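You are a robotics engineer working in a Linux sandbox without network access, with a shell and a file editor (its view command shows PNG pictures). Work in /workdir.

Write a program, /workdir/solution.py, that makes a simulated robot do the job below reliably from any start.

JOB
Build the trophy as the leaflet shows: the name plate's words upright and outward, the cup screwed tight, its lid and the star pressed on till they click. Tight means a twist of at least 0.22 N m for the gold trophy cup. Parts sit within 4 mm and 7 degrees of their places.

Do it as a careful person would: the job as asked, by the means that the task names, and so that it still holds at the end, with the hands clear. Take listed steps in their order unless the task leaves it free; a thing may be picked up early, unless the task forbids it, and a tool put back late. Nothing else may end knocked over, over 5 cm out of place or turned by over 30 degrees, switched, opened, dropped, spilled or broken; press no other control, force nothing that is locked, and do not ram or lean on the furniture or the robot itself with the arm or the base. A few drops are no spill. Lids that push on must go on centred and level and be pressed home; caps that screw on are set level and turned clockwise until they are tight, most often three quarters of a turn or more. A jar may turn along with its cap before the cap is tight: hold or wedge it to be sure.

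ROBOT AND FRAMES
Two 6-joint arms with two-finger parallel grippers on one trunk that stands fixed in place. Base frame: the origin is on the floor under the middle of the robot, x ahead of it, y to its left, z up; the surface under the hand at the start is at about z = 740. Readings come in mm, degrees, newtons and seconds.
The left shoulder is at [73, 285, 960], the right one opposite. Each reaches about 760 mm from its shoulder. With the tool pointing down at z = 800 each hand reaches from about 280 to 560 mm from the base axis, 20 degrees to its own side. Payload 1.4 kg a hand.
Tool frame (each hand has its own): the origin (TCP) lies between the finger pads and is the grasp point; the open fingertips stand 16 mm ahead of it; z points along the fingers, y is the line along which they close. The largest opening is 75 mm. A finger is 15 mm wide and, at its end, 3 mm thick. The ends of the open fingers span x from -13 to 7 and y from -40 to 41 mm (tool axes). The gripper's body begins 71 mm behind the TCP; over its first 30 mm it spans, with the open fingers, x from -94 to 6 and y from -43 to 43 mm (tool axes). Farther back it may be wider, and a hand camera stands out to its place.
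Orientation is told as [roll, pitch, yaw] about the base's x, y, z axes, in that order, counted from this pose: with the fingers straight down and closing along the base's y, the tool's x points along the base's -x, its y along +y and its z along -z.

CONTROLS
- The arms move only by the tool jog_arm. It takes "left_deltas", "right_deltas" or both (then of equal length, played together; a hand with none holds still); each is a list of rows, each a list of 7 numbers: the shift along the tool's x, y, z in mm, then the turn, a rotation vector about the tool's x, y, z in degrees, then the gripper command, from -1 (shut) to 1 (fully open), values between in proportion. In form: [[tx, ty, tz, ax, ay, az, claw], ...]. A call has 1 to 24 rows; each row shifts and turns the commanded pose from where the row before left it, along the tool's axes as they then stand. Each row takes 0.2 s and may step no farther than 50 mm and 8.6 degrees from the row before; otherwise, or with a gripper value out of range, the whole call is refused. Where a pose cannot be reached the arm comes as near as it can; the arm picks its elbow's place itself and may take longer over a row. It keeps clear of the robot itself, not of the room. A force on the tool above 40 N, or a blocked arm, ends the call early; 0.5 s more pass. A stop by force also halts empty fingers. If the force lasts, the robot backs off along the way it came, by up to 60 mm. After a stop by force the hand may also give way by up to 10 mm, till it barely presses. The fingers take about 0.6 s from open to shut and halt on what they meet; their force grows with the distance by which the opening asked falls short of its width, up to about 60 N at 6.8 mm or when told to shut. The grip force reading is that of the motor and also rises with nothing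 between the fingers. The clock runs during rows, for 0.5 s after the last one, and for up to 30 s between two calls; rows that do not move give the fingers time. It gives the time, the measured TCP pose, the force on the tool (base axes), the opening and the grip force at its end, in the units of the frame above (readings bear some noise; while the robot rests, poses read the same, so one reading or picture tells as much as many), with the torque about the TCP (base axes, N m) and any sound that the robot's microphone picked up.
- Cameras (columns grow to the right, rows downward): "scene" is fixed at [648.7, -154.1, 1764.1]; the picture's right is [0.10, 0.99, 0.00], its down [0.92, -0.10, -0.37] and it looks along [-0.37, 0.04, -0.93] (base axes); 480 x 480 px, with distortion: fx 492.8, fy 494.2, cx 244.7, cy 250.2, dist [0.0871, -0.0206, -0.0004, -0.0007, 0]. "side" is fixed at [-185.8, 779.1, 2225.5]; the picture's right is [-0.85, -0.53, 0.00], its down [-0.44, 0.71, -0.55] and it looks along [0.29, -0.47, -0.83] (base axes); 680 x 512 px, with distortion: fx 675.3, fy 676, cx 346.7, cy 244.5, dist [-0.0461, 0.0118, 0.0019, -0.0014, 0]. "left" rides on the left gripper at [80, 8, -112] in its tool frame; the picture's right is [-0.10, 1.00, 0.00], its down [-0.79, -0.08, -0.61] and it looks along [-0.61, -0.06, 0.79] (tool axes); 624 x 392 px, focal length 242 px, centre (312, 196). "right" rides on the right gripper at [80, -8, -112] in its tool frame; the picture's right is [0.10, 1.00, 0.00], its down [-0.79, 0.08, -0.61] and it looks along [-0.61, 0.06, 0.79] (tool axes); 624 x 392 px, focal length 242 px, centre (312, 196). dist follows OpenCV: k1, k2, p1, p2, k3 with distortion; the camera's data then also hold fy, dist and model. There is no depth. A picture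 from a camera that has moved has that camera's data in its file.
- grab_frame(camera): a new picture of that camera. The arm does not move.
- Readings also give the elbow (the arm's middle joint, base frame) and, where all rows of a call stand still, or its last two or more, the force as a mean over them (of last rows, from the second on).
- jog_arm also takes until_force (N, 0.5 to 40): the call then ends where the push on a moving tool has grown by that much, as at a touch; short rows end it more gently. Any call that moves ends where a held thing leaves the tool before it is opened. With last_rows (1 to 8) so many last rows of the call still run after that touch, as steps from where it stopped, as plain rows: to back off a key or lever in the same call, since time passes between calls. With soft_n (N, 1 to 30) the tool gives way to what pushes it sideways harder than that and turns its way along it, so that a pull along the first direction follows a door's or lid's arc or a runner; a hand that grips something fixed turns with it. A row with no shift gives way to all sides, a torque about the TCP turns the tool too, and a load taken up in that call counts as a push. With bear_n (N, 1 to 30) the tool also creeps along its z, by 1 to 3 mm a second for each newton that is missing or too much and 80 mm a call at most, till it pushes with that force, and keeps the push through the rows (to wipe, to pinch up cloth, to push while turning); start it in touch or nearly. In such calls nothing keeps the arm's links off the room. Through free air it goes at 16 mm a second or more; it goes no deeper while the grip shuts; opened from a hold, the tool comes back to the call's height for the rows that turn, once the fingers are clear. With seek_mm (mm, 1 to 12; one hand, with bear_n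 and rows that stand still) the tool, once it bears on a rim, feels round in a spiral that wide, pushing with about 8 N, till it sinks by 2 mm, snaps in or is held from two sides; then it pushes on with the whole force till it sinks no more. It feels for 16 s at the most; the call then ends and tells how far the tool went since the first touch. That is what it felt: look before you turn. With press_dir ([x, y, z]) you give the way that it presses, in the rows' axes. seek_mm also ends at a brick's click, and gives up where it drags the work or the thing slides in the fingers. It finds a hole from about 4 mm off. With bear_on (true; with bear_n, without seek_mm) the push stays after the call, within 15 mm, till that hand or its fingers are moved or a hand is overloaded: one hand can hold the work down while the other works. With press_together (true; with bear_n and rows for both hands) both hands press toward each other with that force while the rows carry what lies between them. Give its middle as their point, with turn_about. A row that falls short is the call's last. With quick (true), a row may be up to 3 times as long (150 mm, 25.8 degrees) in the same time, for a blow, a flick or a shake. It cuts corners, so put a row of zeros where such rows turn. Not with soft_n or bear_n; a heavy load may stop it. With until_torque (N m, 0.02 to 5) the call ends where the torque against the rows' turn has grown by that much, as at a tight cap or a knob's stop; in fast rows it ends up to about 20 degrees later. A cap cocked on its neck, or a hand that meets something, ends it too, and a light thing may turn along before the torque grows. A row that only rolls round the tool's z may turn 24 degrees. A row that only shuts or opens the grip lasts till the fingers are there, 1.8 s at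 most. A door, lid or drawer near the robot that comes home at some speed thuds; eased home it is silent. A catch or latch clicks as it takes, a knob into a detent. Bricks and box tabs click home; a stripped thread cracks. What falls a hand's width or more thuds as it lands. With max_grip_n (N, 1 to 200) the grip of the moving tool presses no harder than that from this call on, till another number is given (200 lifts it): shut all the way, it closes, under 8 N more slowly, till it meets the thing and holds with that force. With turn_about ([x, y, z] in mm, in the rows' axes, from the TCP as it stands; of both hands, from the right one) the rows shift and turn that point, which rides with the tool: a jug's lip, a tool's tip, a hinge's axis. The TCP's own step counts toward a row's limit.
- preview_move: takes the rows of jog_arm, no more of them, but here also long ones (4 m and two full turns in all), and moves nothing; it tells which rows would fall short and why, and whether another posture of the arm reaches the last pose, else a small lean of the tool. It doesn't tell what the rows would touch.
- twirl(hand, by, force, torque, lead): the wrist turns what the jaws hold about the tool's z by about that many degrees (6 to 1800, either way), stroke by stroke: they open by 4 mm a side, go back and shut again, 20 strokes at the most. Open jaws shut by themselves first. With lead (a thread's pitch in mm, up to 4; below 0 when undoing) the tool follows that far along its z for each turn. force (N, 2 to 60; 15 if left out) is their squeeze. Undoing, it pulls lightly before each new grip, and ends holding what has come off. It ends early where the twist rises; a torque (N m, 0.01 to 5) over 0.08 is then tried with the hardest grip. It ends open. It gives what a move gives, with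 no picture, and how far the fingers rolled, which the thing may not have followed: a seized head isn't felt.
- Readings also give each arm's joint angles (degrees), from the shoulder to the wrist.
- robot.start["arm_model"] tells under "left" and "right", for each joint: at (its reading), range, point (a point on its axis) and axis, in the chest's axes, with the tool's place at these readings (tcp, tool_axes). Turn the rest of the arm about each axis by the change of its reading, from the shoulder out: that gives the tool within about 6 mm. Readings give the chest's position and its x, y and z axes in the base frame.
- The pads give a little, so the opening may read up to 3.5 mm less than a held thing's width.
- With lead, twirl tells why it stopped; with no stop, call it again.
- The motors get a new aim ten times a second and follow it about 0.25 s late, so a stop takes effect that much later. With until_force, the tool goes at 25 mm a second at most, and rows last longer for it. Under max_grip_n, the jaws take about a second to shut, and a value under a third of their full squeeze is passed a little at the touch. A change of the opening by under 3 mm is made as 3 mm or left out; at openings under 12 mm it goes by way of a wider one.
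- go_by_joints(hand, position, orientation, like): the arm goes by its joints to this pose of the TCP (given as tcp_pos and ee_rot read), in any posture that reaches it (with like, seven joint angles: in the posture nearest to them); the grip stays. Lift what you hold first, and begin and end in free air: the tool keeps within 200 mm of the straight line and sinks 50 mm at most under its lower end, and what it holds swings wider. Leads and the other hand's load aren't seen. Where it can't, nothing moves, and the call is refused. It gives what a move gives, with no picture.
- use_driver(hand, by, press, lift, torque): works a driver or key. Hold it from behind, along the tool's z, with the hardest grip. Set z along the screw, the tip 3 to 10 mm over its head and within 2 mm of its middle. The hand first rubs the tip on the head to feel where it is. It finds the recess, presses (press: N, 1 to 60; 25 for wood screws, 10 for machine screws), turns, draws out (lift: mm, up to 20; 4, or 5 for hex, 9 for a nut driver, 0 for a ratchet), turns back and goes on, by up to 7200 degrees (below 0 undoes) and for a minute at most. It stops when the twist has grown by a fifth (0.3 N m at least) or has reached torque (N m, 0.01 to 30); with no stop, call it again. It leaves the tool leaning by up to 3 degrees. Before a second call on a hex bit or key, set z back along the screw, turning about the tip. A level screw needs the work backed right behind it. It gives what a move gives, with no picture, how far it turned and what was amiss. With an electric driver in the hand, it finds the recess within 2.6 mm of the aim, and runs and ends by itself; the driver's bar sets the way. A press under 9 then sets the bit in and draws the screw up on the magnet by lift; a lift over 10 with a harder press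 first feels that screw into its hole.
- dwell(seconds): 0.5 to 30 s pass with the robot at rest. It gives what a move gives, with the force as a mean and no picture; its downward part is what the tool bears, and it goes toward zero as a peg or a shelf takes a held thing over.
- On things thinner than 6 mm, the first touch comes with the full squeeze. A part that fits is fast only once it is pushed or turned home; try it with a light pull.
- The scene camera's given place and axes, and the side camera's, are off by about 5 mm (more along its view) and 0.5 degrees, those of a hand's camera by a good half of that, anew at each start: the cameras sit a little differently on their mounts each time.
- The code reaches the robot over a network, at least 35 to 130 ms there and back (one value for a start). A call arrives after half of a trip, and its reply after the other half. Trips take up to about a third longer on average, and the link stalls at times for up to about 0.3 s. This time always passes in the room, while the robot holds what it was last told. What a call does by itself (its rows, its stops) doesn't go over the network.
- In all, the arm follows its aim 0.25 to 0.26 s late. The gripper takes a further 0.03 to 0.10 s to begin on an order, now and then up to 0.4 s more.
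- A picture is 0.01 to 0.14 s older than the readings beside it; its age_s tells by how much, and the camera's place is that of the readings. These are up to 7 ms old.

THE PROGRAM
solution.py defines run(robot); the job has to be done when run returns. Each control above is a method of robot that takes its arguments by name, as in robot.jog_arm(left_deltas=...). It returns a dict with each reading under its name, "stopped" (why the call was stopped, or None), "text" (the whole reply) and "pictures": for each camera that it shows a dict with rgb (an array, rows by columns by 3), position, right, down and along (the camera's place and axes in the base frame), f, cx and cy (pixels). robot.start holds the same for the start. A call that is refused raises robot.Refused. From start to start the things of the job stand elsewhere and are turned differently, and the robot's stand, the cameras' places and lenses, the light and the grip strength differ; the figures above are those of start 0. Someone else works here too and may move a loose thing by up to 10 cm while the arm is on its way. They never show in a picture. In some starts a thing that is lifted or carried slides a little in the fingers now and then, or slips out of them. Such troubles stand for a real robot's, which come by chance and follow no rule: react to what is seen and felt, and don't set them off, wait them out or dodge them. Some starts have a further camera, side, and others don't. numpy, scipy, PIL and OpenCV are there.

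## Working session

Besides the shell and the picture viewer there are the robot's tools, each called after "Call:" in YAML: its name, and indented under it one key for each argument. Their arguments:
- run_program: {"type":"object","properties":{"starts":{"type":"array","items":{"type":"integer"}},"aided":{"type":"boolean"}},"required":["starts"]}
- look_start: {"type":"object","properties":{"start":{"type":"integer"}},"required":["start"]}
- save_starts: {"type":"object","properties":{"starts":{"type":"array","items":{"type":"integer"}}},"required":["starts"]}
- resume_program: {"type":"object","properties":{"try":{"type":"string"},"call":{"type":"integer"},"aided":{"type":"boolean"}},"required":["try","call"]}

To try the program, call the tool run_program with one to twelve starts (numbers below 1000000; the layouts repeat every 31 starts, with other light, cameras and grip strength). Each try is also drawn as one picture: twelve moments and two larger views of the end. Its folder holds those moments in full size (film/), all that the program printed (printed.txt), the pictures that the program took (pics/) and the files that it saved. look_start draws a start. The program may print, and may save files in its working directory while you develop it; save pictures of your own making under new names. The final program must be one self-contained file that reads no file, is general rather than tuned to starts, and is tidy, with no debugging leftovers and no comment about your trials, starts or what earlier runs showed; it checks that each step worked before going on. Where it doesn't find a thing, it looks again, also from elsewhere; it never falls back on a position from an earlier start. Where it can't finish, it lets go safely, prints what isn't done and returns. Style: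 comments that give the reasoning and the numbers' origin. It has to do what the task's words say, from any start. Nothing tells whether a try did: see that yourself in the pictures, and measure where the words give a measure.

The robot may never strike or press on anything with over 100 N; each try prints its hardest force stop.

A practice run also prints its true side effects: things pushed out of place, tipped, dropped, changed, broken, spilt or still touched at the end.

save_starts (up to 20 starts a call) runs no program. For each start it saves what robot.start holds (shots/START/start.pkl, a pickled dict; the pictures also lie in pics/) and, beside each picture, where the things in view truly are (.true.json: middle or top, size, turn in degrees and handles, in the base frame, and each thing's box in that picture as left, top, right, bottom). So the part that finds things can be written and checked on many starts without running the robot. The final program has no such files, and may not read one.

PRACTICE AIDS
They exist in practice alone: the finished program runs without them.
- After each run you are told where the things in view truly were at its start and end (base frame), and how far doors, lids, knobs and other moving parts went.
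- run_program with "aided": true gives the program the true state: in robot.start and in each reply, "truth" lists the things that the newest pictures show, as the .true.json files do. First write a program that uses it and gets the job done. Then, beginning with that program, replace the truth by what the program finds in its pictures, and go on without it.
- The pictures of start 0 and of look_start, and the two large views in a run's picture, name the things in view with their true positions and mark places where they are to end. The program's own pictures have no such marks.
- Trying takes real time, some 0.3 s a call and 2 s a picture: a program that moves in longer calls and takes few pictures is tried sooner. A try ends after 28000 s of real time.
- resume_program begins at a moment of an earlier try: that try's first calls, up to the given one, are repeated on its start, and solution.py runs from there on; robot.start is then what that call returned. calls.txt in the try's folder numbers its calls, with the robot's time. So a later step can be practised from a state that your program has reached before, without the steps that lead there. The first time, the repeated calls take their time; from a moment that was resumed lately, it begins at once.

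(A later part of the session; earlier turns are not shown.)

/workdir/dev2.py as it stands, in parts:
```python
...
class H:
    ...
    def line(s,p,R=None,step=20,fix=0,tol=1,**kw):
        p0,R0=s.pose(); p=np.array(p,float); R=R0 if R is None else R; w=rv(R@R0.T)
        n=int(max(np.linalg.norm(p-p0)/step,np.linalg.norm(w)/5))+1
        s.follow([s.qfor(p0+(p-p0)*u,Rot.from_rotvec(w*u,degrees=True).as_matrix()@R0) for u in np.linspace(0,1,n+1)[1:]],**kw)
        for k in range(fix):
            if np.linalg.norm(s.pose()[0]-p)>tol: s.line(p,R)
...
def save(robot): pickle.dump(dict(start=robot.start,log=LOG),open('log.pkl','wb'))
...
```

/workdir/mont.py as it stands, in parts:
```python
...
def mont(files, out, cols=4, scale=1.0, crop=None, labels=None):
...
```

```bash
cd /workdir; cat kin2.py; cat dev2.py
```

```text
import numpy as np
from scipy.spatial.transform import Rotation as Rot
DOWN=np.diag([-1.,1.,-1.])
J=[0,1,3,4,5,6]
def rot_of(rpy): return Rot.from_euler('xyz',rpy,degrees=True).as_matrix()@DOWN
def rpy_of(R): return Rot.from_matrix(R@DOWN).as_euler('xyz',degrees=True)
def Rx(a): c,s=np.cos(np.radians(a)),np.sin(np.radians(a)); return np.array([[1,0,0],[0,c,-s],[0,s,c]])
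def Ry(a): c,s=np.cos(np.radians(a)),np.sin(np.radians(a)); return np.array([[c,0,s],[0,1,0],[-s,0,c]])
def Rz(a): c,s=np.cos(np.radians(a)),np.sin(np.radians(a)); return np.array([[c,-s,0],[s,c,0],[0,0,1]])
LIM=np.array([[-148,173],[-88,118],[2,175],[-88,88],[2,178],[-118,118]],float)
SG={'left':1,'right':-1}
def chain(side,q):
    s=SG[side]
    R=Rz(-s*q[0]); p=np.array([60,300*s,960.]); P=[p];A=[np.array([0,0,-s])]
    p=p+R@[20,0,0]; P.append(p); A.append(R[:,1])
    R=R@Ry(q[1]); p=p+R@[0,0,264]; P.append(p); A.append(R[:,1])
    R=R@Ry(q[2]-90); p=p+R@[245,0,60]; P.append(p); A.append(R[:,1])
    R=R@Ry(q[3]-90); p=p+R@[0,0,-74]; P.append(p); A.append(s*R[:,0])
    R=R@Rx(s*(q[4]-90)); P.append(p); A.append(s*R[:,2])
    R=R@Rz(s*q[5]); p=p+R@[-44,0,-166.3]
    return p,R@DOWN,np.array(P),np.array(A)
def fk(side,q): return chain(side,q)[:2]
def ik(side,p,R):
    s=SG[side]; B=R@DOWN
    W=p-B@[-44,0,-166.3]-[60,300*s,960]
    az=np.degrees(np.arctan2(W[1],W[0]))
    M=Rz(-az)@B
    pitch,sw,roll=Rot.from_matrix(M).as_euler('YXZ',degrees=True)
    w=Rz(-az)@W+Ry(pitch)@[0,0,74]-[20,0,0]
    d=np.hypot(w[0],w[2]); l1=264; l2=np.hypot(245,60)
    if d>=l1+l2 or d<60: return None
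    a=np.degrees(np.arccos((l1*l1+d*d-l2*l2)/(2*l1*d)))
    q2=np.degrees(np.arctan2(w[0],w[2]))-a
    e=np.degrees(np.arccos((d*d-l1*l1-l2*l2)/(2*l1*l2)))
    q3=e+np.degrees(np.arctan2(60,245))
    return np.array([-s*az,q2,q3,pitch-q2-q3+180,90+s*sw,s*roll])
def margin(q): return -1e9 if q is None else min((q-LIM[:,0]).min(),(LIM[:,1]-q).min())
import os, pickle, time
np.set_printoptions(precision=1,suppress=True,linewidth=170)
LOG=[]
CAL={'left':(np.array([0.45,0.45,0.74,-4.45,1.16,-0.93]),np.array([-15.7,-0.25,11.0])),'right':(np.array([-0.71,0.53,-1.93,7.19,-0.27,-1.69]),np.array([21.9,1.3,-10.1]))}
def rv(R): return Rot.from_matrix(R).as_rotvec(degrees=True)
BAND=np.array([.33,.72,.6,.66,.48,.42]); STIFF=np.array([1.4,1.4,1.4,.175,.175,.175])
class H:
    def __init__(s,robot,h,W):
        s.robot=robot; s.h=h; s.W=W; s.claw=1 if W['r'][h+'_opening']>70 else -1; s.d,s.b=CAL[h]; s.bias=np.zeros(6); s.F=np.zeros(3); s.sync()
    @property
    def r(s): return s.W['r']
    def sync(s):
        p,R=s.read(); s.W['r']=s.robot.go_by_joints(hand=s.h,position=list(map(float,p)),orientation=list(map(float,rpy_of(R)))); s.cmd=ik(s.h,p,R); s.trim=np.zeros(6)
    def read(s): return np.array(s.r[s.h+'_tcp_pos']),rot_of(s.r[s.h+'_ee_rot'])
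    def q(s): return ik(s.h,*s.read())
    def pose(s): p,R=fk(s.h,s.q()+s.d); return p+s.b,R
    def force(s): return np.array(s.r.get(s.h+'_mean force',s.r[s.h+'_contact_force']))
    def qfor(s,p,R):
        q=ik(s.h,np.array(p,float)-s.b,R); return None if q is None else q-s.d
    def give(s,q,F):
        p,R,P,A=chain(s.h,q+s.d); return np.cross(A,(p-P)/1000)@F/STIFF
    def send(s,cs,still=0,**kw):
        rows=[]
        for c in cs:
            a,b=fk(s.h,s.cmd),fk(s.h,c); n=int(max(np.linalg.norm(a[0]-b[0])/45,np.linalg.norm(rv(a[1].T@b[1]))/8))+1
            P=[fk(s.h,q) for q in np.linspace(s.cmd,c,n+1)]; s.cmd=c
            rows+=[[*a[1].T@(b[0]-a[0]),*rv(a[1].T@b[1]),s.claw] for a,b in zip(P[:-1],P[1:])]
        rows+=[[0,0,0,0,0,0,s.claw]]*still
        for i in range(0,len(rows),24):
            s.W['r']=s.robot.jog_arm(**{s.h+'_deltas':[list(map(float,a)) for a in rows[i:i+24]]},**kw)
            for l in s.r['text'].split('\n'):
                if not l.startswith(('left','right','chest','clock','stopped','stops')): print('   TEXT',l)
            if s.r['stopped']: print('   STOP',s.r['stopped'],s.r[s.h+'_contact_force']); s.sync(); return False
        return True
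    def follow(s,qs,free=True,still=1,**kw):
        q0=at=s.q(); cs=[]; held=s.cmd-s.trim; way=np.zeros(6)
        for q in qs:
            go=abs(q-at)>.12; way=np.where(go,np.sign(q-at),way); at=np.where(go,q,at); s.trim=s.give(q,s.F)
            held=np.where(go,q+s.bias+BAND*way,held); cs.append(held+s.trim)
        if s.send(cs,still,**kw) and free:
            e=(at-s.q())*(way!=0)*(abs(s.q()-q0)>.2); s.bias+=e-.75*np.clip(e,-.25,.25)
    def joints(s,p,R,step=35):
        q1=s.qfor(p,R); assert margin(q1)>0,(p,q1); q0=s.q(); a,b=fk(s.h,q0),fk(s.h,q1)
        n=int(1.5*max(np.linalg.norm(a[0]-b[0])/step,np.linalg.norm(rv(a[1].T@b[1]))/(step/5)))+2
        s.follow([q0+(q1-q0)*(1-np.cos(np.pi*k/n))/2 for k in range(1,n+1)])
    def line(s,p,R=None,step=20,fix=0,tol=1,**kw):
        p0,R0=s.pose(); p=np.array(p,float); R=R0 if R is None else R; w=rv(R@R0.T)
        n=int(max(np.linalg.norm(p-p0)/step,np.linalg.norm(w)/5))+1
        s.follow([s.qfor(p0+(p-p0)*u,Rot.from_rotvec(w*u,degrees=True).as_matrix()@R0) for u in np.linspace(0,1,n+1)[1:]],**kw)
        for k in range(fix):
            if np.linalg.norm(s.pose()[0]-p)>tol: s.line(p,R)
    def grip(s,c,**kw):
        s.claw=c; s.send([],2,**kw); print('   opening',s.r[s.h+'_opening'],s.r[s.h+'_gripper_force'])
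    def pic(s,tag,cam=None):
        cam=cam or s.h; g=s.robot.grab_frame(camera=cam); LOG.append(dict(tag=tag,hand=cam,r=s.r,g=g)); return g
def tool(side,p,tilt,roll=0):
    az=np.degrees(np.arctan2(p[1]-300*SG[side],p[0]-60))
    return Rz(az)@Ry(-tilt)@Rz(roll)@DOWN
def save(robot): pickle.dump(dict(start=robot.start,log=LOG),open('log.pkl','wb'))
TT={}
def tr(A,n,cam=None):
    g=A.pic(n,cam); T={t['name']:t for t in g['truth']}; TT.update(T); return T.get(n)
def rodxy():
    b=TT['trophy base']; return np.array(b['centre'][:2])+(Rz(b['yaw'])@[0,2.5,0])[:2]
def pick(A,n,z,tilt,roll=0):
    c=np.array(TT[n]['centre'],float); c[2]=z; Rr=tool(A.h,c,tilt,roll)
    A.claw=1; A.joints([c[0],c[1],970] if tilt>15 else [c[0]-20,c[1],970],tool(A.h,c,max(tilt,30),roll)); A.line(c+[0,0,50],Rr,fix=1); A.line(c+[0,0,8],Rr,fix=1); A.line(c,Rr,step=3,fix=1); A.grip(-1)
    A.line(c+[0,0,60],Rr); A.line([c[0]-20,c[1],970],tool(A.h,c,max(tilt,30),roll))
def thread(A,n,tilt,top,depth,xy=None,deep=4):
    own=xy is None; xy=rodxy() if own else xy
    Rr=tool(A.h,xy,tilt); A.joints(np.r_[xy,top+75],Rr); offs=[]
    if own: tr(A,n); tr(A,n,'scene'); xy=rodxy(); Rr=tool(A.h,xy,tilt); A.joints(np.r_[xy,top+75],Rr)
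    for k in range(3):
        t=tr(A,n); offs.append(A.pose()[0]-t['centre']+[0,0,t['size'][2]/2]); A.line(np.r_[xy,top+[20,8,8][k]]+offs[-1],Rr)
    off=np.mean(offs[1:],0); G=np.r_[xy,top]+off; print(n,offs,t['tilt'])
    for k,d in enumerate([(0,0),(0,0),(1.2,0),(-1.2,0),(0,1.2),(0,-1.2),(0,0),(2,2),(-2,2),(2,-2),(-2,-2)]):
        g=G+[*d,0]; A.line(g+[0,0,7],Rr,fix=2); e0=A.pose()[0]-g
        A.line(g-[0,0,deep],Rr,step=2.5,free=False); e=A.pose()[0]-g; t=tr(A,n)
        print('  tap',d,e0,e,A.force(),t['centre'],t['tilt'])
        if e[2]<-deep/2-.3:
            A.line(g-[0,0,depth],Rr,step=8,free=False); t=tr(A,n); print('  in',A.pose()[0]-g,A.force(),t['centre'],t['tilt']); return True
```

```bash
cd /workdir; cat vis0.py; cat cal2.py; cat mont.py; cat truth.py
```

```text
import numpy as np, cv2
from kin2 import *
def expm(w):
    return Rot.from_rotvec(w).as_matrix()
class View:
    def __init__(s,pic):
        rgb=pic['rgb']; s.f=pic['f']; s.cx=pic['cx']-.5; s.cy=pic['cy']-.5
        if 'dist' in pic:
            K=np.array([[pic['f'],0,s.cx],[0,pic['fy'],s.cy],[0,0,1]]); K2=K.copy(); K2[1,1]=s.f
            rgb=cv2.undistort(rgb,K,np.array(pic['dist']),None,K2)
        s.rgb=rgb; s.h,s.w=rgb.shape[:2]
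        s.c=np.array(pic['position'],float); s.R=Rot.from_matrix(np.c_[pic['right'],pic['down'],pic['along']]).as_matrix()
        L=np.log(rgb.astype(np.float32)+20)
        s.col=np.dstack([L.mean(2),2*(L[...,1]-L[...,0]),1.2*(L[...,1]-L[...,2])])
        s.blocked=np.zeros((s.h,s.w),bool)
    def project(s,P):
        X=(P-s.c)@s.R; return X[...,:2]/np.maximum(X[...,2:],1)*s.f+[s.cx,s.cy]
    def ray(s,uv):
        uv=np.asarray(uv,float); d=np.concatenate([(uv-[s.cx,s.cy])/s.f,np.ones(uv.shape[:-1]+(1,))],-1)@s.R.T
        return d/np.linalg.norm(d,axis=-1,keepdims=True)
    def onplane(s,uv,z):
        d=s.ray(uv); return s.c+d*((z-s.c[2])/d[...,2:])
class Lathe:
    def __init__(s,outer,inner=(),rings=None):
        s.outer=np.array(outer,float); s.inner=np.array(inner,float).reshape(-1,2)
        s.rings=np.array(outer if rings is None else rings,float)
    def inside(s,P,eps=.15):
        r=np.hypot(P[...,0],P[...,1]); z=P[...,2]
        m=(r<np.interp(z,s.outer[:,1],s.outer[:,0],-1,-1)-eps)&(z>s.outer[0,1]+eps)&(z<s.outer[-1,1]-eps)
        if len(s.inner): m&=r>np.interp(z,s.inner[:,1],s.inner[:,0],-1,-1)+eps
        return m
    def edges(s,eye,step):
        P=[];T=[]
        for r,z in s.rings:
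            a=np.linspace(0,2*np.pi,int(max(8,2*np.pi*r/step)),endpoint=False)
            P.append(np.c_[r*np.cos(a),r*np.sin(a),z+0*a]); T.append(np.c_[-np.sin(a),np.cos(a),0*a])
        e=np.hypot(*eye[:2]); a0=np.arctan2(eye[1],eye[0])
        for (r0,z0),(r1,z1) in zip(s.outer[:-1],s.outer[1:]):
            if z1-z0<1e-3: continue
            k=(r1-r0)/(z1-z0); cosd=(r0+k*(eye[2]-z0))/e
            if abs(cosd)>=1: continue
            n=int(np.hypot(r1-r0,z1-z0)/step+.5)
            u=(np.arange(n)+.5)/max(n,1); r=r0+u*(r1-r0); z=z0+u*(z1-z0)
            for a in a0+np.arccos(cosd)*np.array([1,-1]):
                P.append(np.c_[r*np.cos(a),r*np.sin(a),z]); T.append(np.tile([k*np.cos(a),k*np.sin(a),1],(n,1)))
        return np.vstack(P),np.vstack(T)
class Prism:
    def __init__(s,poly,z0,z1):
        s.poly=np.array(poly,float); s.z=(z0,z1)
    def inside(s,P,eps=.15):
        a=s.poly; b=np.roll(a,-1,0); d=b-a; d/=np.linalg.norm(d,axis=1)[:,None]
        m=(P[...,2]>s.z[0]+eps)&(P[...,2]<s.z[1]-eps)
        for ai,di in zip(a,d): m=m&(di[0]*(P[...,1]-ai[1])-di[1]*(P[...,0]-ai[0])>eps)
        return m
    def edges(s,eye,step):
        P=[];T=[]
        for a,b in zip(s.poly,np.roll(s.poly,-1,0)):
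            for p,q in [(np.r_[a,s.z[0]],np.r_[b,s.z[0]]),(np.r_[a,s.z[1]],np.r_[b,s.z[1]]),(np.r_[a,s.z[0]],np.r_[a,s.z[1]])]:
                n=int(np.linalg.norm(q-p)/step); u=(np.arange(n)+.5)[:,None]/max(n,1)
                P.append(p+u*(q-p)); T.append(np.tile(q-p,(n,1)))
        return np.vstack(P),np.vstack(T)
def Box(x0,x1,y0,y1,z0,z1): return Prism([(x0,y0),(x1,y0),(x1,y1),(x0,y1)],z0,z1)
class Group:
    def __init__(s,shown,hidden=()): s.shown=shown; s.all=list(shown)+list(hidden)
    def inside(s,P): return np.any([m.inside(P) for m in s.all],0)
    def edges(s,eye,step):
        e=[m.edges(eye,step) for m in s.shown]; return np.vstack([a for a,b in e]),np.vstack([b for a,b in e])
STEPS=np.r_[np.arange(.6,6,.6),np.arange(6,30,1.5),np.arange(30,130,3)]
def visible(shape,eye,step):
    P,T=shape.edges(eye,step); d=eye-P; d/=np.linalg.norm(d,axis=1)[:,None]
    ok=~shape.inside(P[:,None]+d[:,None]*STEPS[:,None]).any(1)
    return P[ok],T[ok]/np.linalg.norm(T[ok],axis=1)[:,None]
def contour(view,shape,R,t,px=3):
    eye=R.T@(view.c-t); step=max(1,px*np.linalg.norm(eye)/view.f)
    P,T=visible(shape,eye,step); W=P@R.T+t
    uv=view.project(W); d=view.project(W+.2*T@R.T)-uv; ln=np.linalg.norm(d,axis=1)+1e-9
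    n=np.c_[-d[:,1],d[:,0]]/ln[:,None]
    ok=(uv>3).all(1)&(uv<[view.w-4,view.h-4]).all(1)&((W-view.c)@view.R[:,2]>20)
    ok[ok]=~view.blocked[uv[ok,1].astype(int),uv[ok,0].astype(int)]
    return P[ok],uv[ok],n[ok]
def search(view,uv,n,reach):
    s=np.arange(-reach-1,reach+1.01,.5); tang=np.c_[n[:,1],-n[:,0]]
    prof=0
    for k in (-1,0,1):
        g=(uv[:,None]+n[:,None]*s[:,None]+k*tang[:,None]).astype(np.float32)
        prof=prof+cv2.remap(view.col,g[...,0],g[...,1],cv2.INTER_CUBIC,borderMode=cv2.BORDER_REPLICATE)/3
    G=np.linalg.norm(prof[:,2:]-prof[:,:-2],axis=2); s=s[1:-1]
    mid=G[:,1:-1]; peak=(mid>=G[:,:-2])&(mid>G[:,2:])
    k=np.argmax(peak*np.minimum(mid,.25+.2*mid)*np.exp(-.5*(s[1:-1]/reach)**2*2),1)+1; i=np.arange(len(uv))
    a,b,c=G[i,k-1],G[i,k],G[i,k+1]
    off=s[k]+.25*(a-c)/np.minimum(a-2*b+c,-1e-6)
    return np.clip(off,-reach,reach),np.clip((b-.03)/.12,0,1)*peak[i,k-1]
def draw(view,items,scale=3,crop=None):
    im=cv2.resize(view.rgb,None,fx=scale,fy=scale,interpolation=cv2.INTER_CUBIC)
    for shape,R,t in items:
        P,uv,n=contour(view,shape,R,t)
        for u in (uv+.5)*scale-.5: cv2.circle(im,(int(round(u[0])),int(round(u[1]))),1 if scale>3 else 0,(255,0,255),-1)
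    if crop is not None:
        x,y,r=crop; im=np.pad(im,((r*scale,)*2,(r*scale,)*2,(0,0)))[int(y)*scale:int(y+2*r)*scale,int(x)*scale:int(x+2*r)*scale]
    return im
def table_mask(view):
    L=np.log(cv2.GaussianBlur(view.rgb.astype(np.float32),(0,0),.7)+8); a=L[...,1]-L[...,0]; b=L[...,1]-L[...,2]
    g=(a>.0)&(a+b>.27)&(L.mean(2)>4)
    a0,b0=np.median(a[g]),np.median(b[g])
    return (abs(a-a0)<.075)&(abs(b-b0)<.13)&(L.mean(2)>3.7)
SH={'white marble drum':Lathe([(28,0),(28,18)],[(3.5,0),(3.5,18)],[(28,0),(28,18),(3.5,18)]),
'gold column dish':Lathe([(24,0),(27,6),(27,12)],[(22,4),(23.5,12)],[(27,12),(23.5,12)]),
'blue column':Lathe([(20,0),(20,70)],[(17,0),(17,70)],[(20,0),(20,70),(17,70)]),
'silver column top':Lathe([(16,0),(16,6),(24,6),(24,11),(12,16)],[(3.5,0),(3.5,16)],[(24,6),(24,11),(3.5,16)]),
'gold cup stem':Lathe([(16,0),(16,3),(9,8),(9,22),(11,25),(11,28)],[(3.5,0),(3.5,28)],[(16,0),(11,28),(3.5,28)]),
'gold trophy cup':Lathe([(14,0),(14,2),(7,8),(7,12),(20,25),(25,40),(27.5,55),(27.5,58)],[(23,30),(23,58)],[(27.5,58),(23,58)]),
'gold cup lid':Lathe([(22,0),(22,6),(28,6),(28,9),(7,18),(7,30)],[(3,20),(3,30)],[(28,6),(7,30),(3,30)]),
'trophy base':Group([Box(-45,45,-45,45,0,34),Lathe([(3,34),(3,169)])]),
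'parts stand':Box(-75,75,-20,20,0,14)}
def truepose(t):
    R=Rz(t['yaw']) if t['name'] in('trophy base','parts stand') else np.eye(3)
    return R,np.array([t['centre'][0],t['centre'][1],740.])+(R@[0,2.5,0] if t['name']=='trophy base' else 0)
import pickle,sys
from vis0 import *
from mont import mont
np.set_printoptions(precision=2,suppress=True,linewidth=170)
def gripmask(v,h):
    m=np.zeros((v.h,v.w),np.uint8)
    poly=np.array([(250,162),(260,175),(260,294),(310,292),(312,266),(380,260),(368,152),(380,152),(468,226),(499,280),(460,345),(430,392),(215,392),(188,350),(142,276),(152,256),(222,194)])
    if h=='right': poly=poly*[-1,1]+[623,0]
    cv2.fillPoly(m,[poly],1); return m>0
def solve(v,items,c0):
    # coarse: rotation search on the overlap of centres with non-table blobs
    fg=(~table_mask(v)&~v.blocked).astype(np.uint8); fg=cv2.morphologyEx(fg,cv2.MORPH_OPEN,np.ones((3,3)))
    n,lab,st,cen=cv2.connectedComponentsWithStats(fg); ok=(st[:,4]>100)&(st[:,4]<6000); B=v.ray(cen[ok])
    C=np.array([t+[0,0,(sh.outer[-1,1]/2 if hasattr(sh,'outer') else 10)] for sh,R,t in items]); D=C-v.c; D/=np.linalg.norm(D,axis=1)[:,None]
    best=(-1,None)
    pairs=[(i,j) for i in range(len(D)) for j in range(len(B)) if D[i]@B[j]>np.cos(.16)]
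    for i,j in pairs:
        for k,l in pairs:
            if k>i and l!=j:
                r=Rot.align_vectors(D[[i,k]],B[[j,l]])[0]
                if r.magnitude()>.16: continue
                d=np.arccos(np.clip(r.apply(B)@D.T,-1,1)).min(0); sc=np.exp(-(d/.015)**2).sum()
                if sc>best[0]: best=(sc,r)
    if best[0]<2.3: return None
    v.R=best[1].as_matrix()@v.R
    for reach in [6,6,5,4,3,3,2,2,2]:
        A=[];r=[];w=[]
        for sh,R,t in items:
            P,uv,n=contour(v,sh,R,t,2)
            if not len(P): continue
            off,ww=search(v,uv,n,reach); W=P@R.T+t; X=(W-v.c)@v.R
            g=(np.c_[n,-(n*X[:,:2]).sum(1)/X[:,2]]*v.f/X[:,2:])@v.R.T
            A.append(np.c_[-g,-np.cross(W-v.c,g)]); r.append(off); w.append(ww)
        A=np.vstack(A);r=np.concatenate(r);w=np.concatenate(w); x=np.zeros(6)
        for it in range(5):
            ww=w/(1+((r-A@x)/(reach/4))**2)
            H=A.T@(A*ww[:,None])+np.diag([.003]*3+[0]*3); x=np.linalg.solve(H,A.T@(ww*r)+np.r_[.003*(c0-v.c),0,0,0])
        v.c=v.c+x[:3]; v.R=expm(x[3:])@v.R
    return (w*(abs(r)<.7)).sum()/len(r),H
if __name__=='__main__':
  out=[];ims=[]
  for run in sys.argv[1:]:
    D=pickle.load(open(run+'/log.pkl','rb')); T={t['name']:t for t in D['start']['truth']}
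    for e in D['log']: T.update({t['name']:t for t in e['g']['truth']})
    items=[(SH[n],*truepose(t)) for n,t in T.items() if n in SH]
    for e in D['log']:
        h=e['hand']; v=View(e['g']['pictures'][h]); v.blocked=gripmask(v,h); c0,R0=v.c.copy(),v.R.copy()
        res=solve(v,items,c0)
        if res is None: print('fail'); continue
        q=np.array(e['r'][h+'_joint angles'])[J]; Rt=rot_of(e['r'][h+'_ee_rot']); p=np.array(e['r'][h+'_tcp_pos'])
        dR=v.R@R0.T; w=Rot.from_matrix(dR).as_rotvec(degrees=True)
        print(h[0],q.round(0),'dtcp',(v.c+dR@(p-c0)-p).round(1),'rot',w.round(1),'tool',(Rt.T@w).round(1),round(res[0],2))
        out.append(dict(run=run,h=h,q=q,p=p,Rt=Rt,c0=c0,R0=R0,c=v.c,R=v.R,score=res[0],H=res[1],cmd=e['cmd']))
        if len(ims)<4: ims.append(draw(v,items,2))
  pickle.dump(out,open('tmp/cal.pkl','wb')); mont(ims,'tmp/a.png',2,.8)
import sys, numpy as np
from PIL import Image, ImageDraw
def mont(files, out, cols=4, scale=1.0, crop=None, labels=None):
    ims=[Image.open(f).convert('RGB') if isinstance(f,str) else Image.fromarray(f) for f in files]
    if crop: ims=[i.crop(crop) for i in ims]
    ims=[i.resize((int(i.width*scale),int(i.height*scale)),Image.LANCZOS) for i in ims]
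    w=max(i.width for i in ims); h=max(i.height for i in ims)
    rows=(len(ims)+cols-1)//cols
    M=Image.new('RGB',(w*cols,h*rows))
    d=ImageDraw.Draw(M)
    for k,i in enumerate(ims):
        M.paste(i,((k%cols)*w,(k//cols)*h))
        lab=labels[k] if labels else (files[k] if isinstance(files[k],str) else str(k))
        d.text(((k%cols)*w+2,(k//cols)*h+2),str(lab)[-40:],fill=(255,0,255))
    M.save(out)
def crops(items,out,cols=3,size=120,scale=5,rot=True):
    ims=[]
    for f,x,y in items:
        im=Image.open(f).convert('RGB') if isinstance(f,str) else Image.fromarray(f)
        im=im.crop((x-size//2,y-size//2,x+size//2,y+size//2)).resize((size*scale,size*scale),Image.BICUBIC)
        ims.append(np.array(im.rotate(180) if rot else im))
    mont(ims,out,cols)
import json,glob,pickle
def truth(s):
    T={}
    for f in sorted(glob.glob(f'/workdir/shots/{s}/pics/*.true.json')):
        for t in json.load(open(f))['things']:
            T.setdefault(t['name'],t)
    return T
def start(s): return pickle.load(open(f'/workdir/shots/{s}/start.pkl','rb'))
```

View /workdir/start0/pics/000_scene.png

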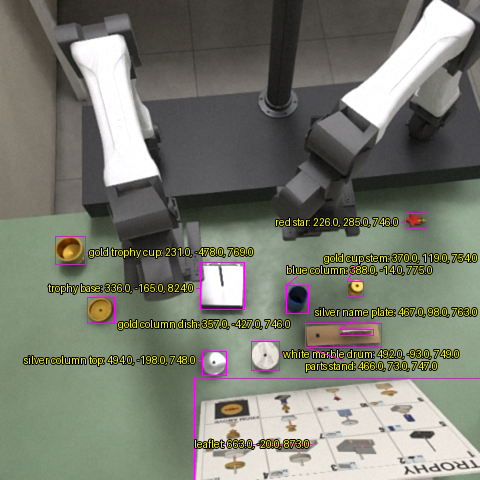

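```bash
cd /workdir; cat > tmp/v.py <<'E'
import pickle,sys
sys.path.insert(0,'/workdir')
from mont import *
D=pickle.load(open('runs/025_start0/log.pkl','rb'))
print([(e['tag'],e['hand'],e['r'][e['hand']+'_opening']) for e in D['log']])
ims=[e['g']['pictures'][e['hand']]['rgb'] for e in D['log'] if e['tag']=='fingers']
mont(ims,'tmp/a.png',3,1.0)
E
python tmp/v.py; cat ex15.py; ls shots/0 shots/0/pics; cat shots/0/pics/*scene*.true.json | head -80
```

```text
def run(robot):
    W={'r':robot.start}; L=H(robot,'left',W); R=H(robot,'right',W); TT.update({t['name']:t for t in robot.start['truth']})
    try:
        L.joints([400,400,1000],tool('left',[400,400],20)); L.joints([330,400,860],tool('left',[330,400],-10))
        R.joints([330,-400,1000],tool('right',[330,-400],20)); R.joints([430,-560,860],tool('right',[430,-560],5))
        for c in (1,.6,.2,-.2,-.6,-1):
            for A in L,R: A.grip(c); A.pic('fingers')
        R.joints([330,-400,1000],tool('right',[330,-400],20)); L.joints([300,330,1020],tool('left',[300,330],20))
        R.grip(1); t=tr(R,'trophy base','scene'); b=rodxy(); n=Rz(t['yaw'])@[0,-1,0]; az=t['yaw']+90
        for turn,tilt,at in [(90,0,(75,55,-6)),(90,0,(95,55,-6)),(70,15,(70,60,-15)),(90,25,(62,55,-25))]:
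            for end in (30,-30):
                X=np.r_[b,766]+n*47+Rz(t['yaw'])@[end,0,0]; Rr=Rz(az+turn)@Ry(-tilt)@DOWN; p=X-Rr@(np.array(at)*[1,-1,1])
                try: R.joints(np.r_[p[:2],960],Rr); R.line(p,Rr,fix=1); R.pic('holder'); R.line(np.r_[p[:2],960],Rr)
                except Exception as e: print(e)
    finally: save(robot)
shots/0:
pics
start.pkl

shots/0/pics:
000_left.json
000_left.png
000_left.true.json
000_right.json
000_right.png
000_right.true.json
000_scene.json
000_scene.png
000_scene.true.json
000_side.json
000_side.png
000_side.true.json
{"time_s": 0.0, "things": [{"name": "trophy base", "centre": [336.0, -165.0, 824.0], "size": [90.0, 95.0, 169.0], "yaw": -98.0, "tilt": 0, "foot_top_z": [740.0, 909.0], "box": [200, 262, 244, 309]}, {"name": "silver name plate", "centre": [467.0, 98.0, 763.0], "size": [62.0, 2.0, 38.0], "yaw": -94.0, "tilt": 2, "foot_top_z": [744.0, 782.0], "box": [339, 329, 373, 335]}, {"name": "white marble drum", "centre": [492.0, -93.0, 749.0], "size": [56.0, 56.0, 18.0], "yaw": -76.0, "tilt": 0, "foot_top_z": [740.0, 758.0], "box": [251, 341, 279, 370]}, {"name": "gold column dish", "centre": [357.0, -427.0, 746.0], "size": [54.0, 54.0, 12.0], "yaw": -138.0, "tilt": 0, "foot_top_z": [740.0, 752.0], "box": [87, 297, 114, 323]}, {"name": "blue column", "centre": [388.0, -14.0, 775.0], "size": [40.0, 40.0, 70.0], "yaw": -54.0, "tilt": 0, "foot_top_z": [740.0, 810.0], "box": [286, 285, 308, 313]}, {"name": "silver column top", "centre": [494.0, -198.0, 748.0], "size": [48.0, 48.0, 16.0], "yaw": 39.0, "tilt": 0, "foot_top_z": [740.0, 756.0], "box": [202, 351, 226, 375]}, {"name": "gold cup stem", "centre": [370.0, 119.0, 754.0], "size": [32.0, 32.0, 28.0], "yaw": 31.0, "tilt": 0, "foot_top_z": [740.0, 768.0], "box": [347, 281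, 363, 296]}, {"name": "gold trophy cup", "centre": [231.0, -478.0, 769.0], "size": [55.0, 55.0, 58.0], "yaw": -164.0, "tilt": 0, "foot_top_z": [740.0, 798.0], "box": [55, 236, 85, 264]}, {"name": "gold cup lid", "centre": [263.0, -345.0, 755.0], "size": [56.0, 56.0, 30.0], "yaw": -144.0, "tilt": 0, "foot_top_z": [740.0, 770.0]}, {"name": "red star", "centre": [226.0, 285.0, 746.0], "size": [36.0, 14.0, 49.0], "yaw": -9.0, "tilt": 95, "foot_top_z": [736.0, 756.0], "box": [405, 213, 427, 228]}, {"name": "parts stand", "centre": [466.0, 73.0, 747.0], "size": [150.0, 40.0, 14.0], "yaw": -94.0, "tilt": 0, "foot_top_z": [740.0, 754.0], "box": [305, 323, 381, 347]}, {"name": "leaflet", "centre": [663.0, -20.0, 873.0], "size": [420.0, 193.0, 265.0], "yaw": -90.0, "tilt": 0, "foot_top_z": [740.0, 1005.0], "box": [194, 378, 496, 505]}]}Traceback (most recent call last):
  File "/workdir/tmp/v.py", line 5, in <module>
    print([(e['tag'],e['hand'],e['r'][e['hand']+'_opening']) for e in D['log']])
                               ~~~~~~^^^^^^^^^^^^^^^^^^^^^^
KeyError: 'scene_opening'
```

```bash
cd /workdir; cat > tmp/v.py <<'E'
import pickle,sys
sys.path.insert(0,'/workdir')
from mont import *
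D=pickle.load(open('runs/025_start0/log.pkl','rb'))
print([(e['tag'],e['hand'],e['r'].get(e['hand']+'_opening')) for e in D['log']])
ims=[e['g']['pictures'][e['hand']]['rgb'] for e in D['log'] if e['tag']=='fingers']
mont(ims[::2],'tmp/a.png',3,1.0)
mont(ims[1::2],'tmp/b.png',3,1.0)
E
python tmp/v.py
```

```text
[('fingers', 'left', 75.0), ('fingers', 'right', 75.0), ('fingers', 'left', 60.0), ('fingers', 'right', 60.0), ('fingers', 'left', 45.0), ('fingers', 'right', 45.0), ('fingers', 'left', 30.0), ('fingers', 'right', 30.0), ('fingers', 'left', 15.0), ('fingers', 'right', 15.0), ('fingers', 'left', 0.0), ('fingers', 'right', 0.0), ('trophy base', 'scene', None), ('holder', 'right', 74.9), ('holder', 'right', 74.9), ('holder', 'right', 74.9), ('holder', 'right', 74.9), ('holder', 'right', 74.9), ('holder', 'right', 74.9), ('holder', 'right', 74.9), ('holder', 'right', 74.9)]
```

View /workdir/tmp/a.png

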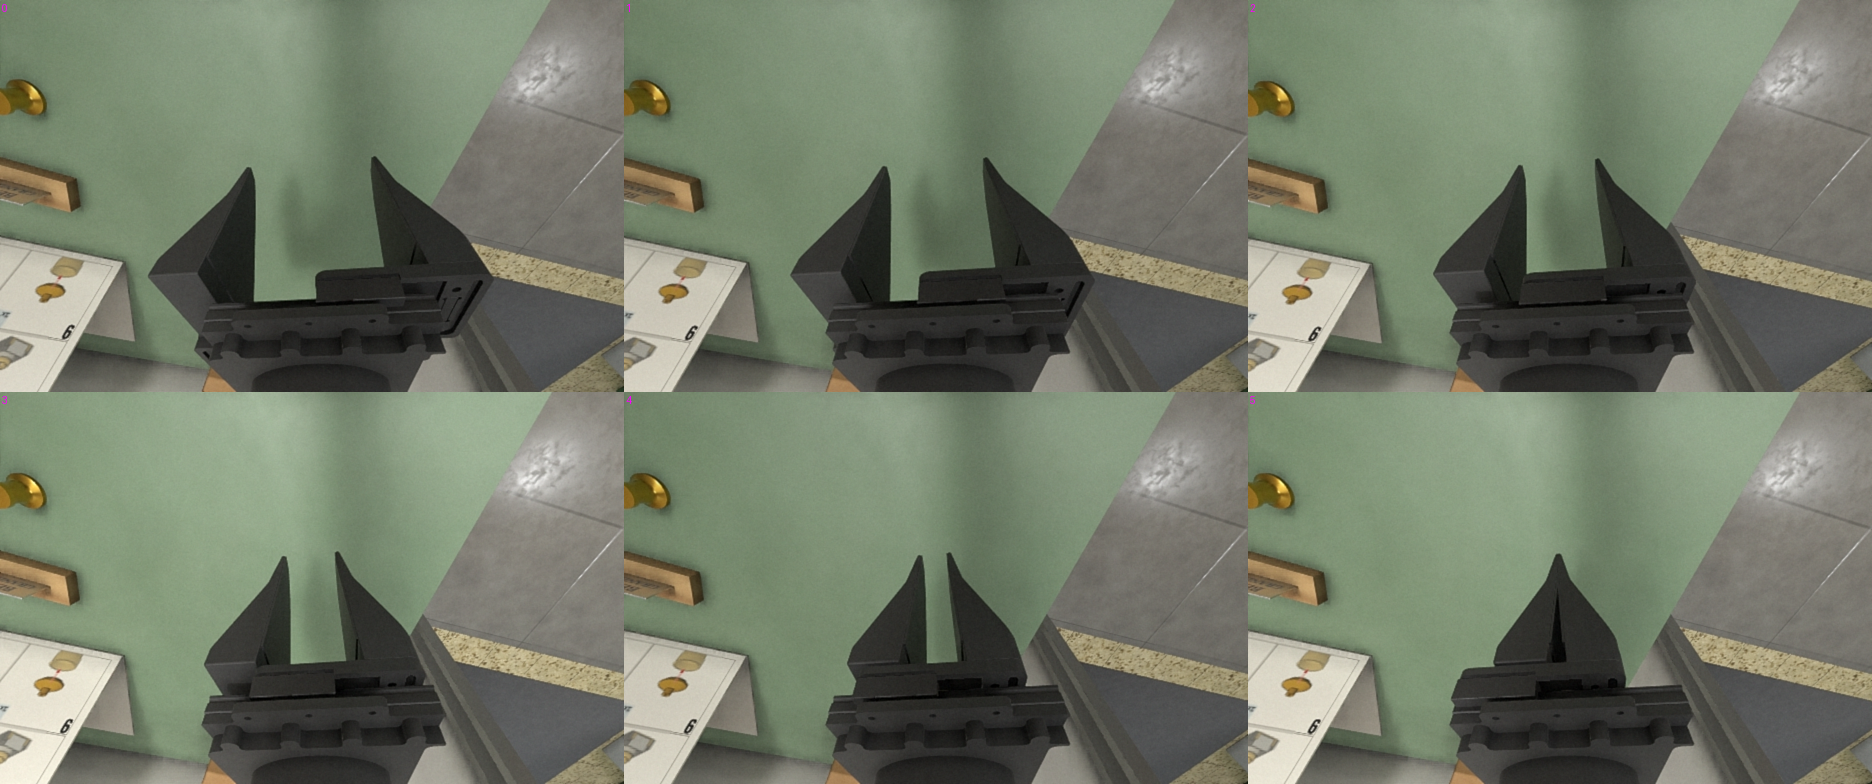

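View /workdir/tmp/b.png

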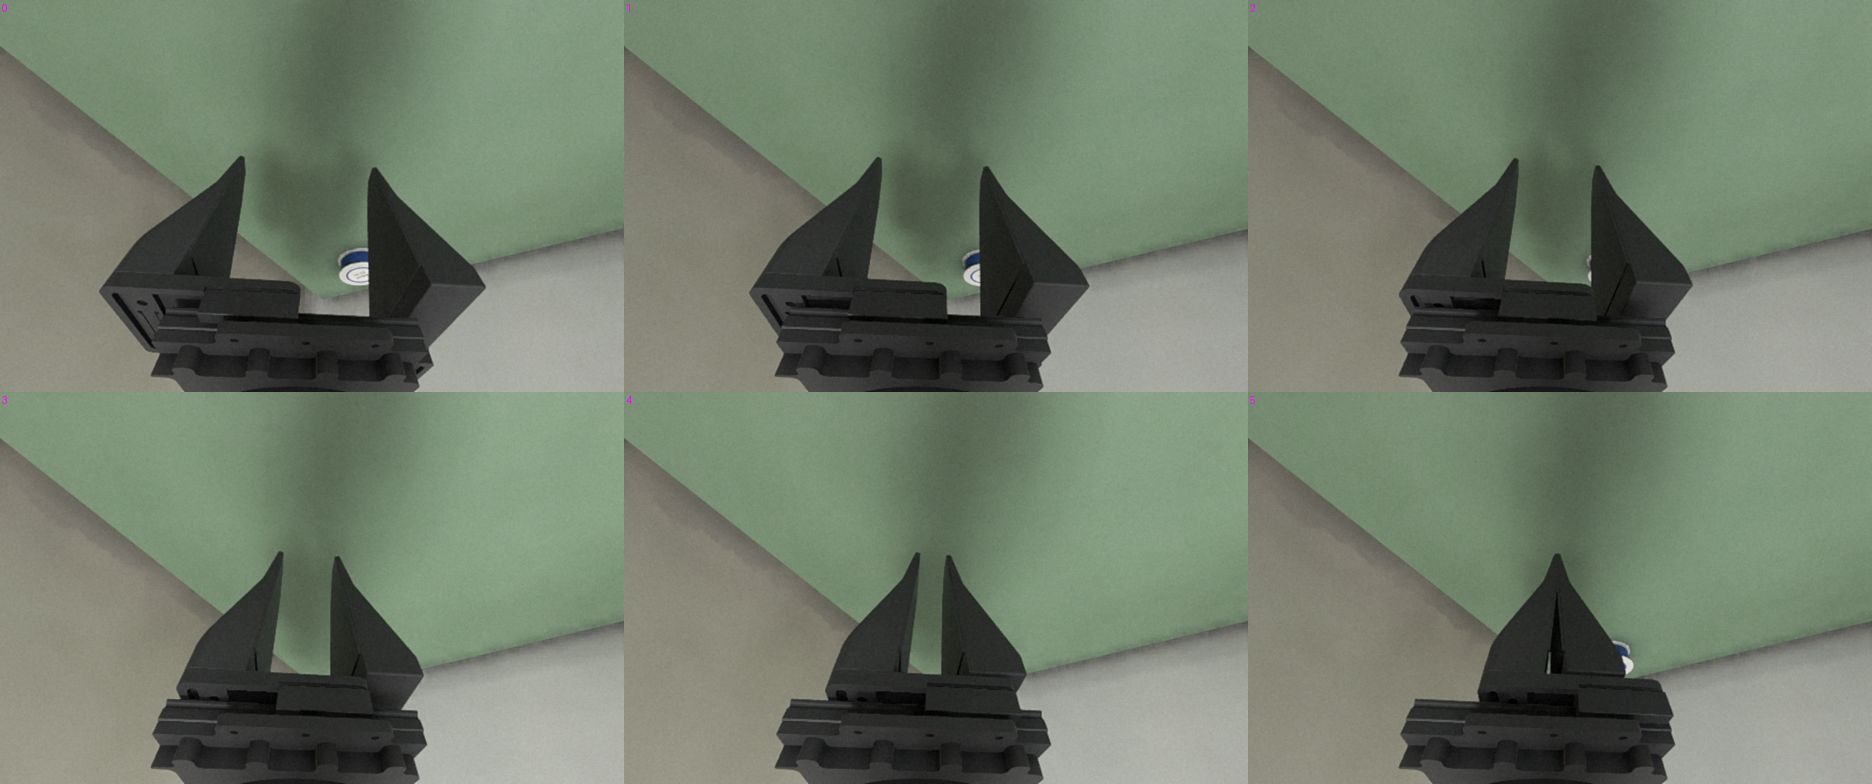

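```bash
cd /workdir; cat > tmp/v.py <<'E'
import pickle,sys,cv2
sys.path.insert(0,'/workdir')
from mont import *
D=pickle.load(open('runs/025_start0/log.pkl','rb'))
ims=[e['g']['pictures'][e['hand']]['rgb'] for e in D['log'] if e['tag']=='fingers' and e['hand']=='left']
def z(im,x0,y0,x1,y1,s):
    a=(255*(im[y0:y1,x0:x1]/255.)**.55).astype(np.uint8); a=cv2.resize(a,None,fx=s,fy=s,interpolation=cv2.INTER_CUBIC)
    for x in range(x0,x1,20): cv2.line(a,((x-x0)*s,0),((x-x0)*s,8),(255,0,0)); cv2.putText(a,str(x),((x-x0)*s,20),0,.4,(255,0,0))
    for y in range(y0,y1,20): cv2.line(a,(0,(y-y0)*s),(8,(y-y0)*s),(255,0,0)); cv2.putText(a,str(y),(10,(y-y0)*s+4),0,.4,(255,0,0))
    return a
Image.fromarray(z(ims[0],140,140,500,392,4)).save('tmp/a.png')
Image.fromarray(z(ims[4],180,140,460,392,4)).save('tmp/b.png')
E
python tmp/v.py
```

```text
(no output)
```

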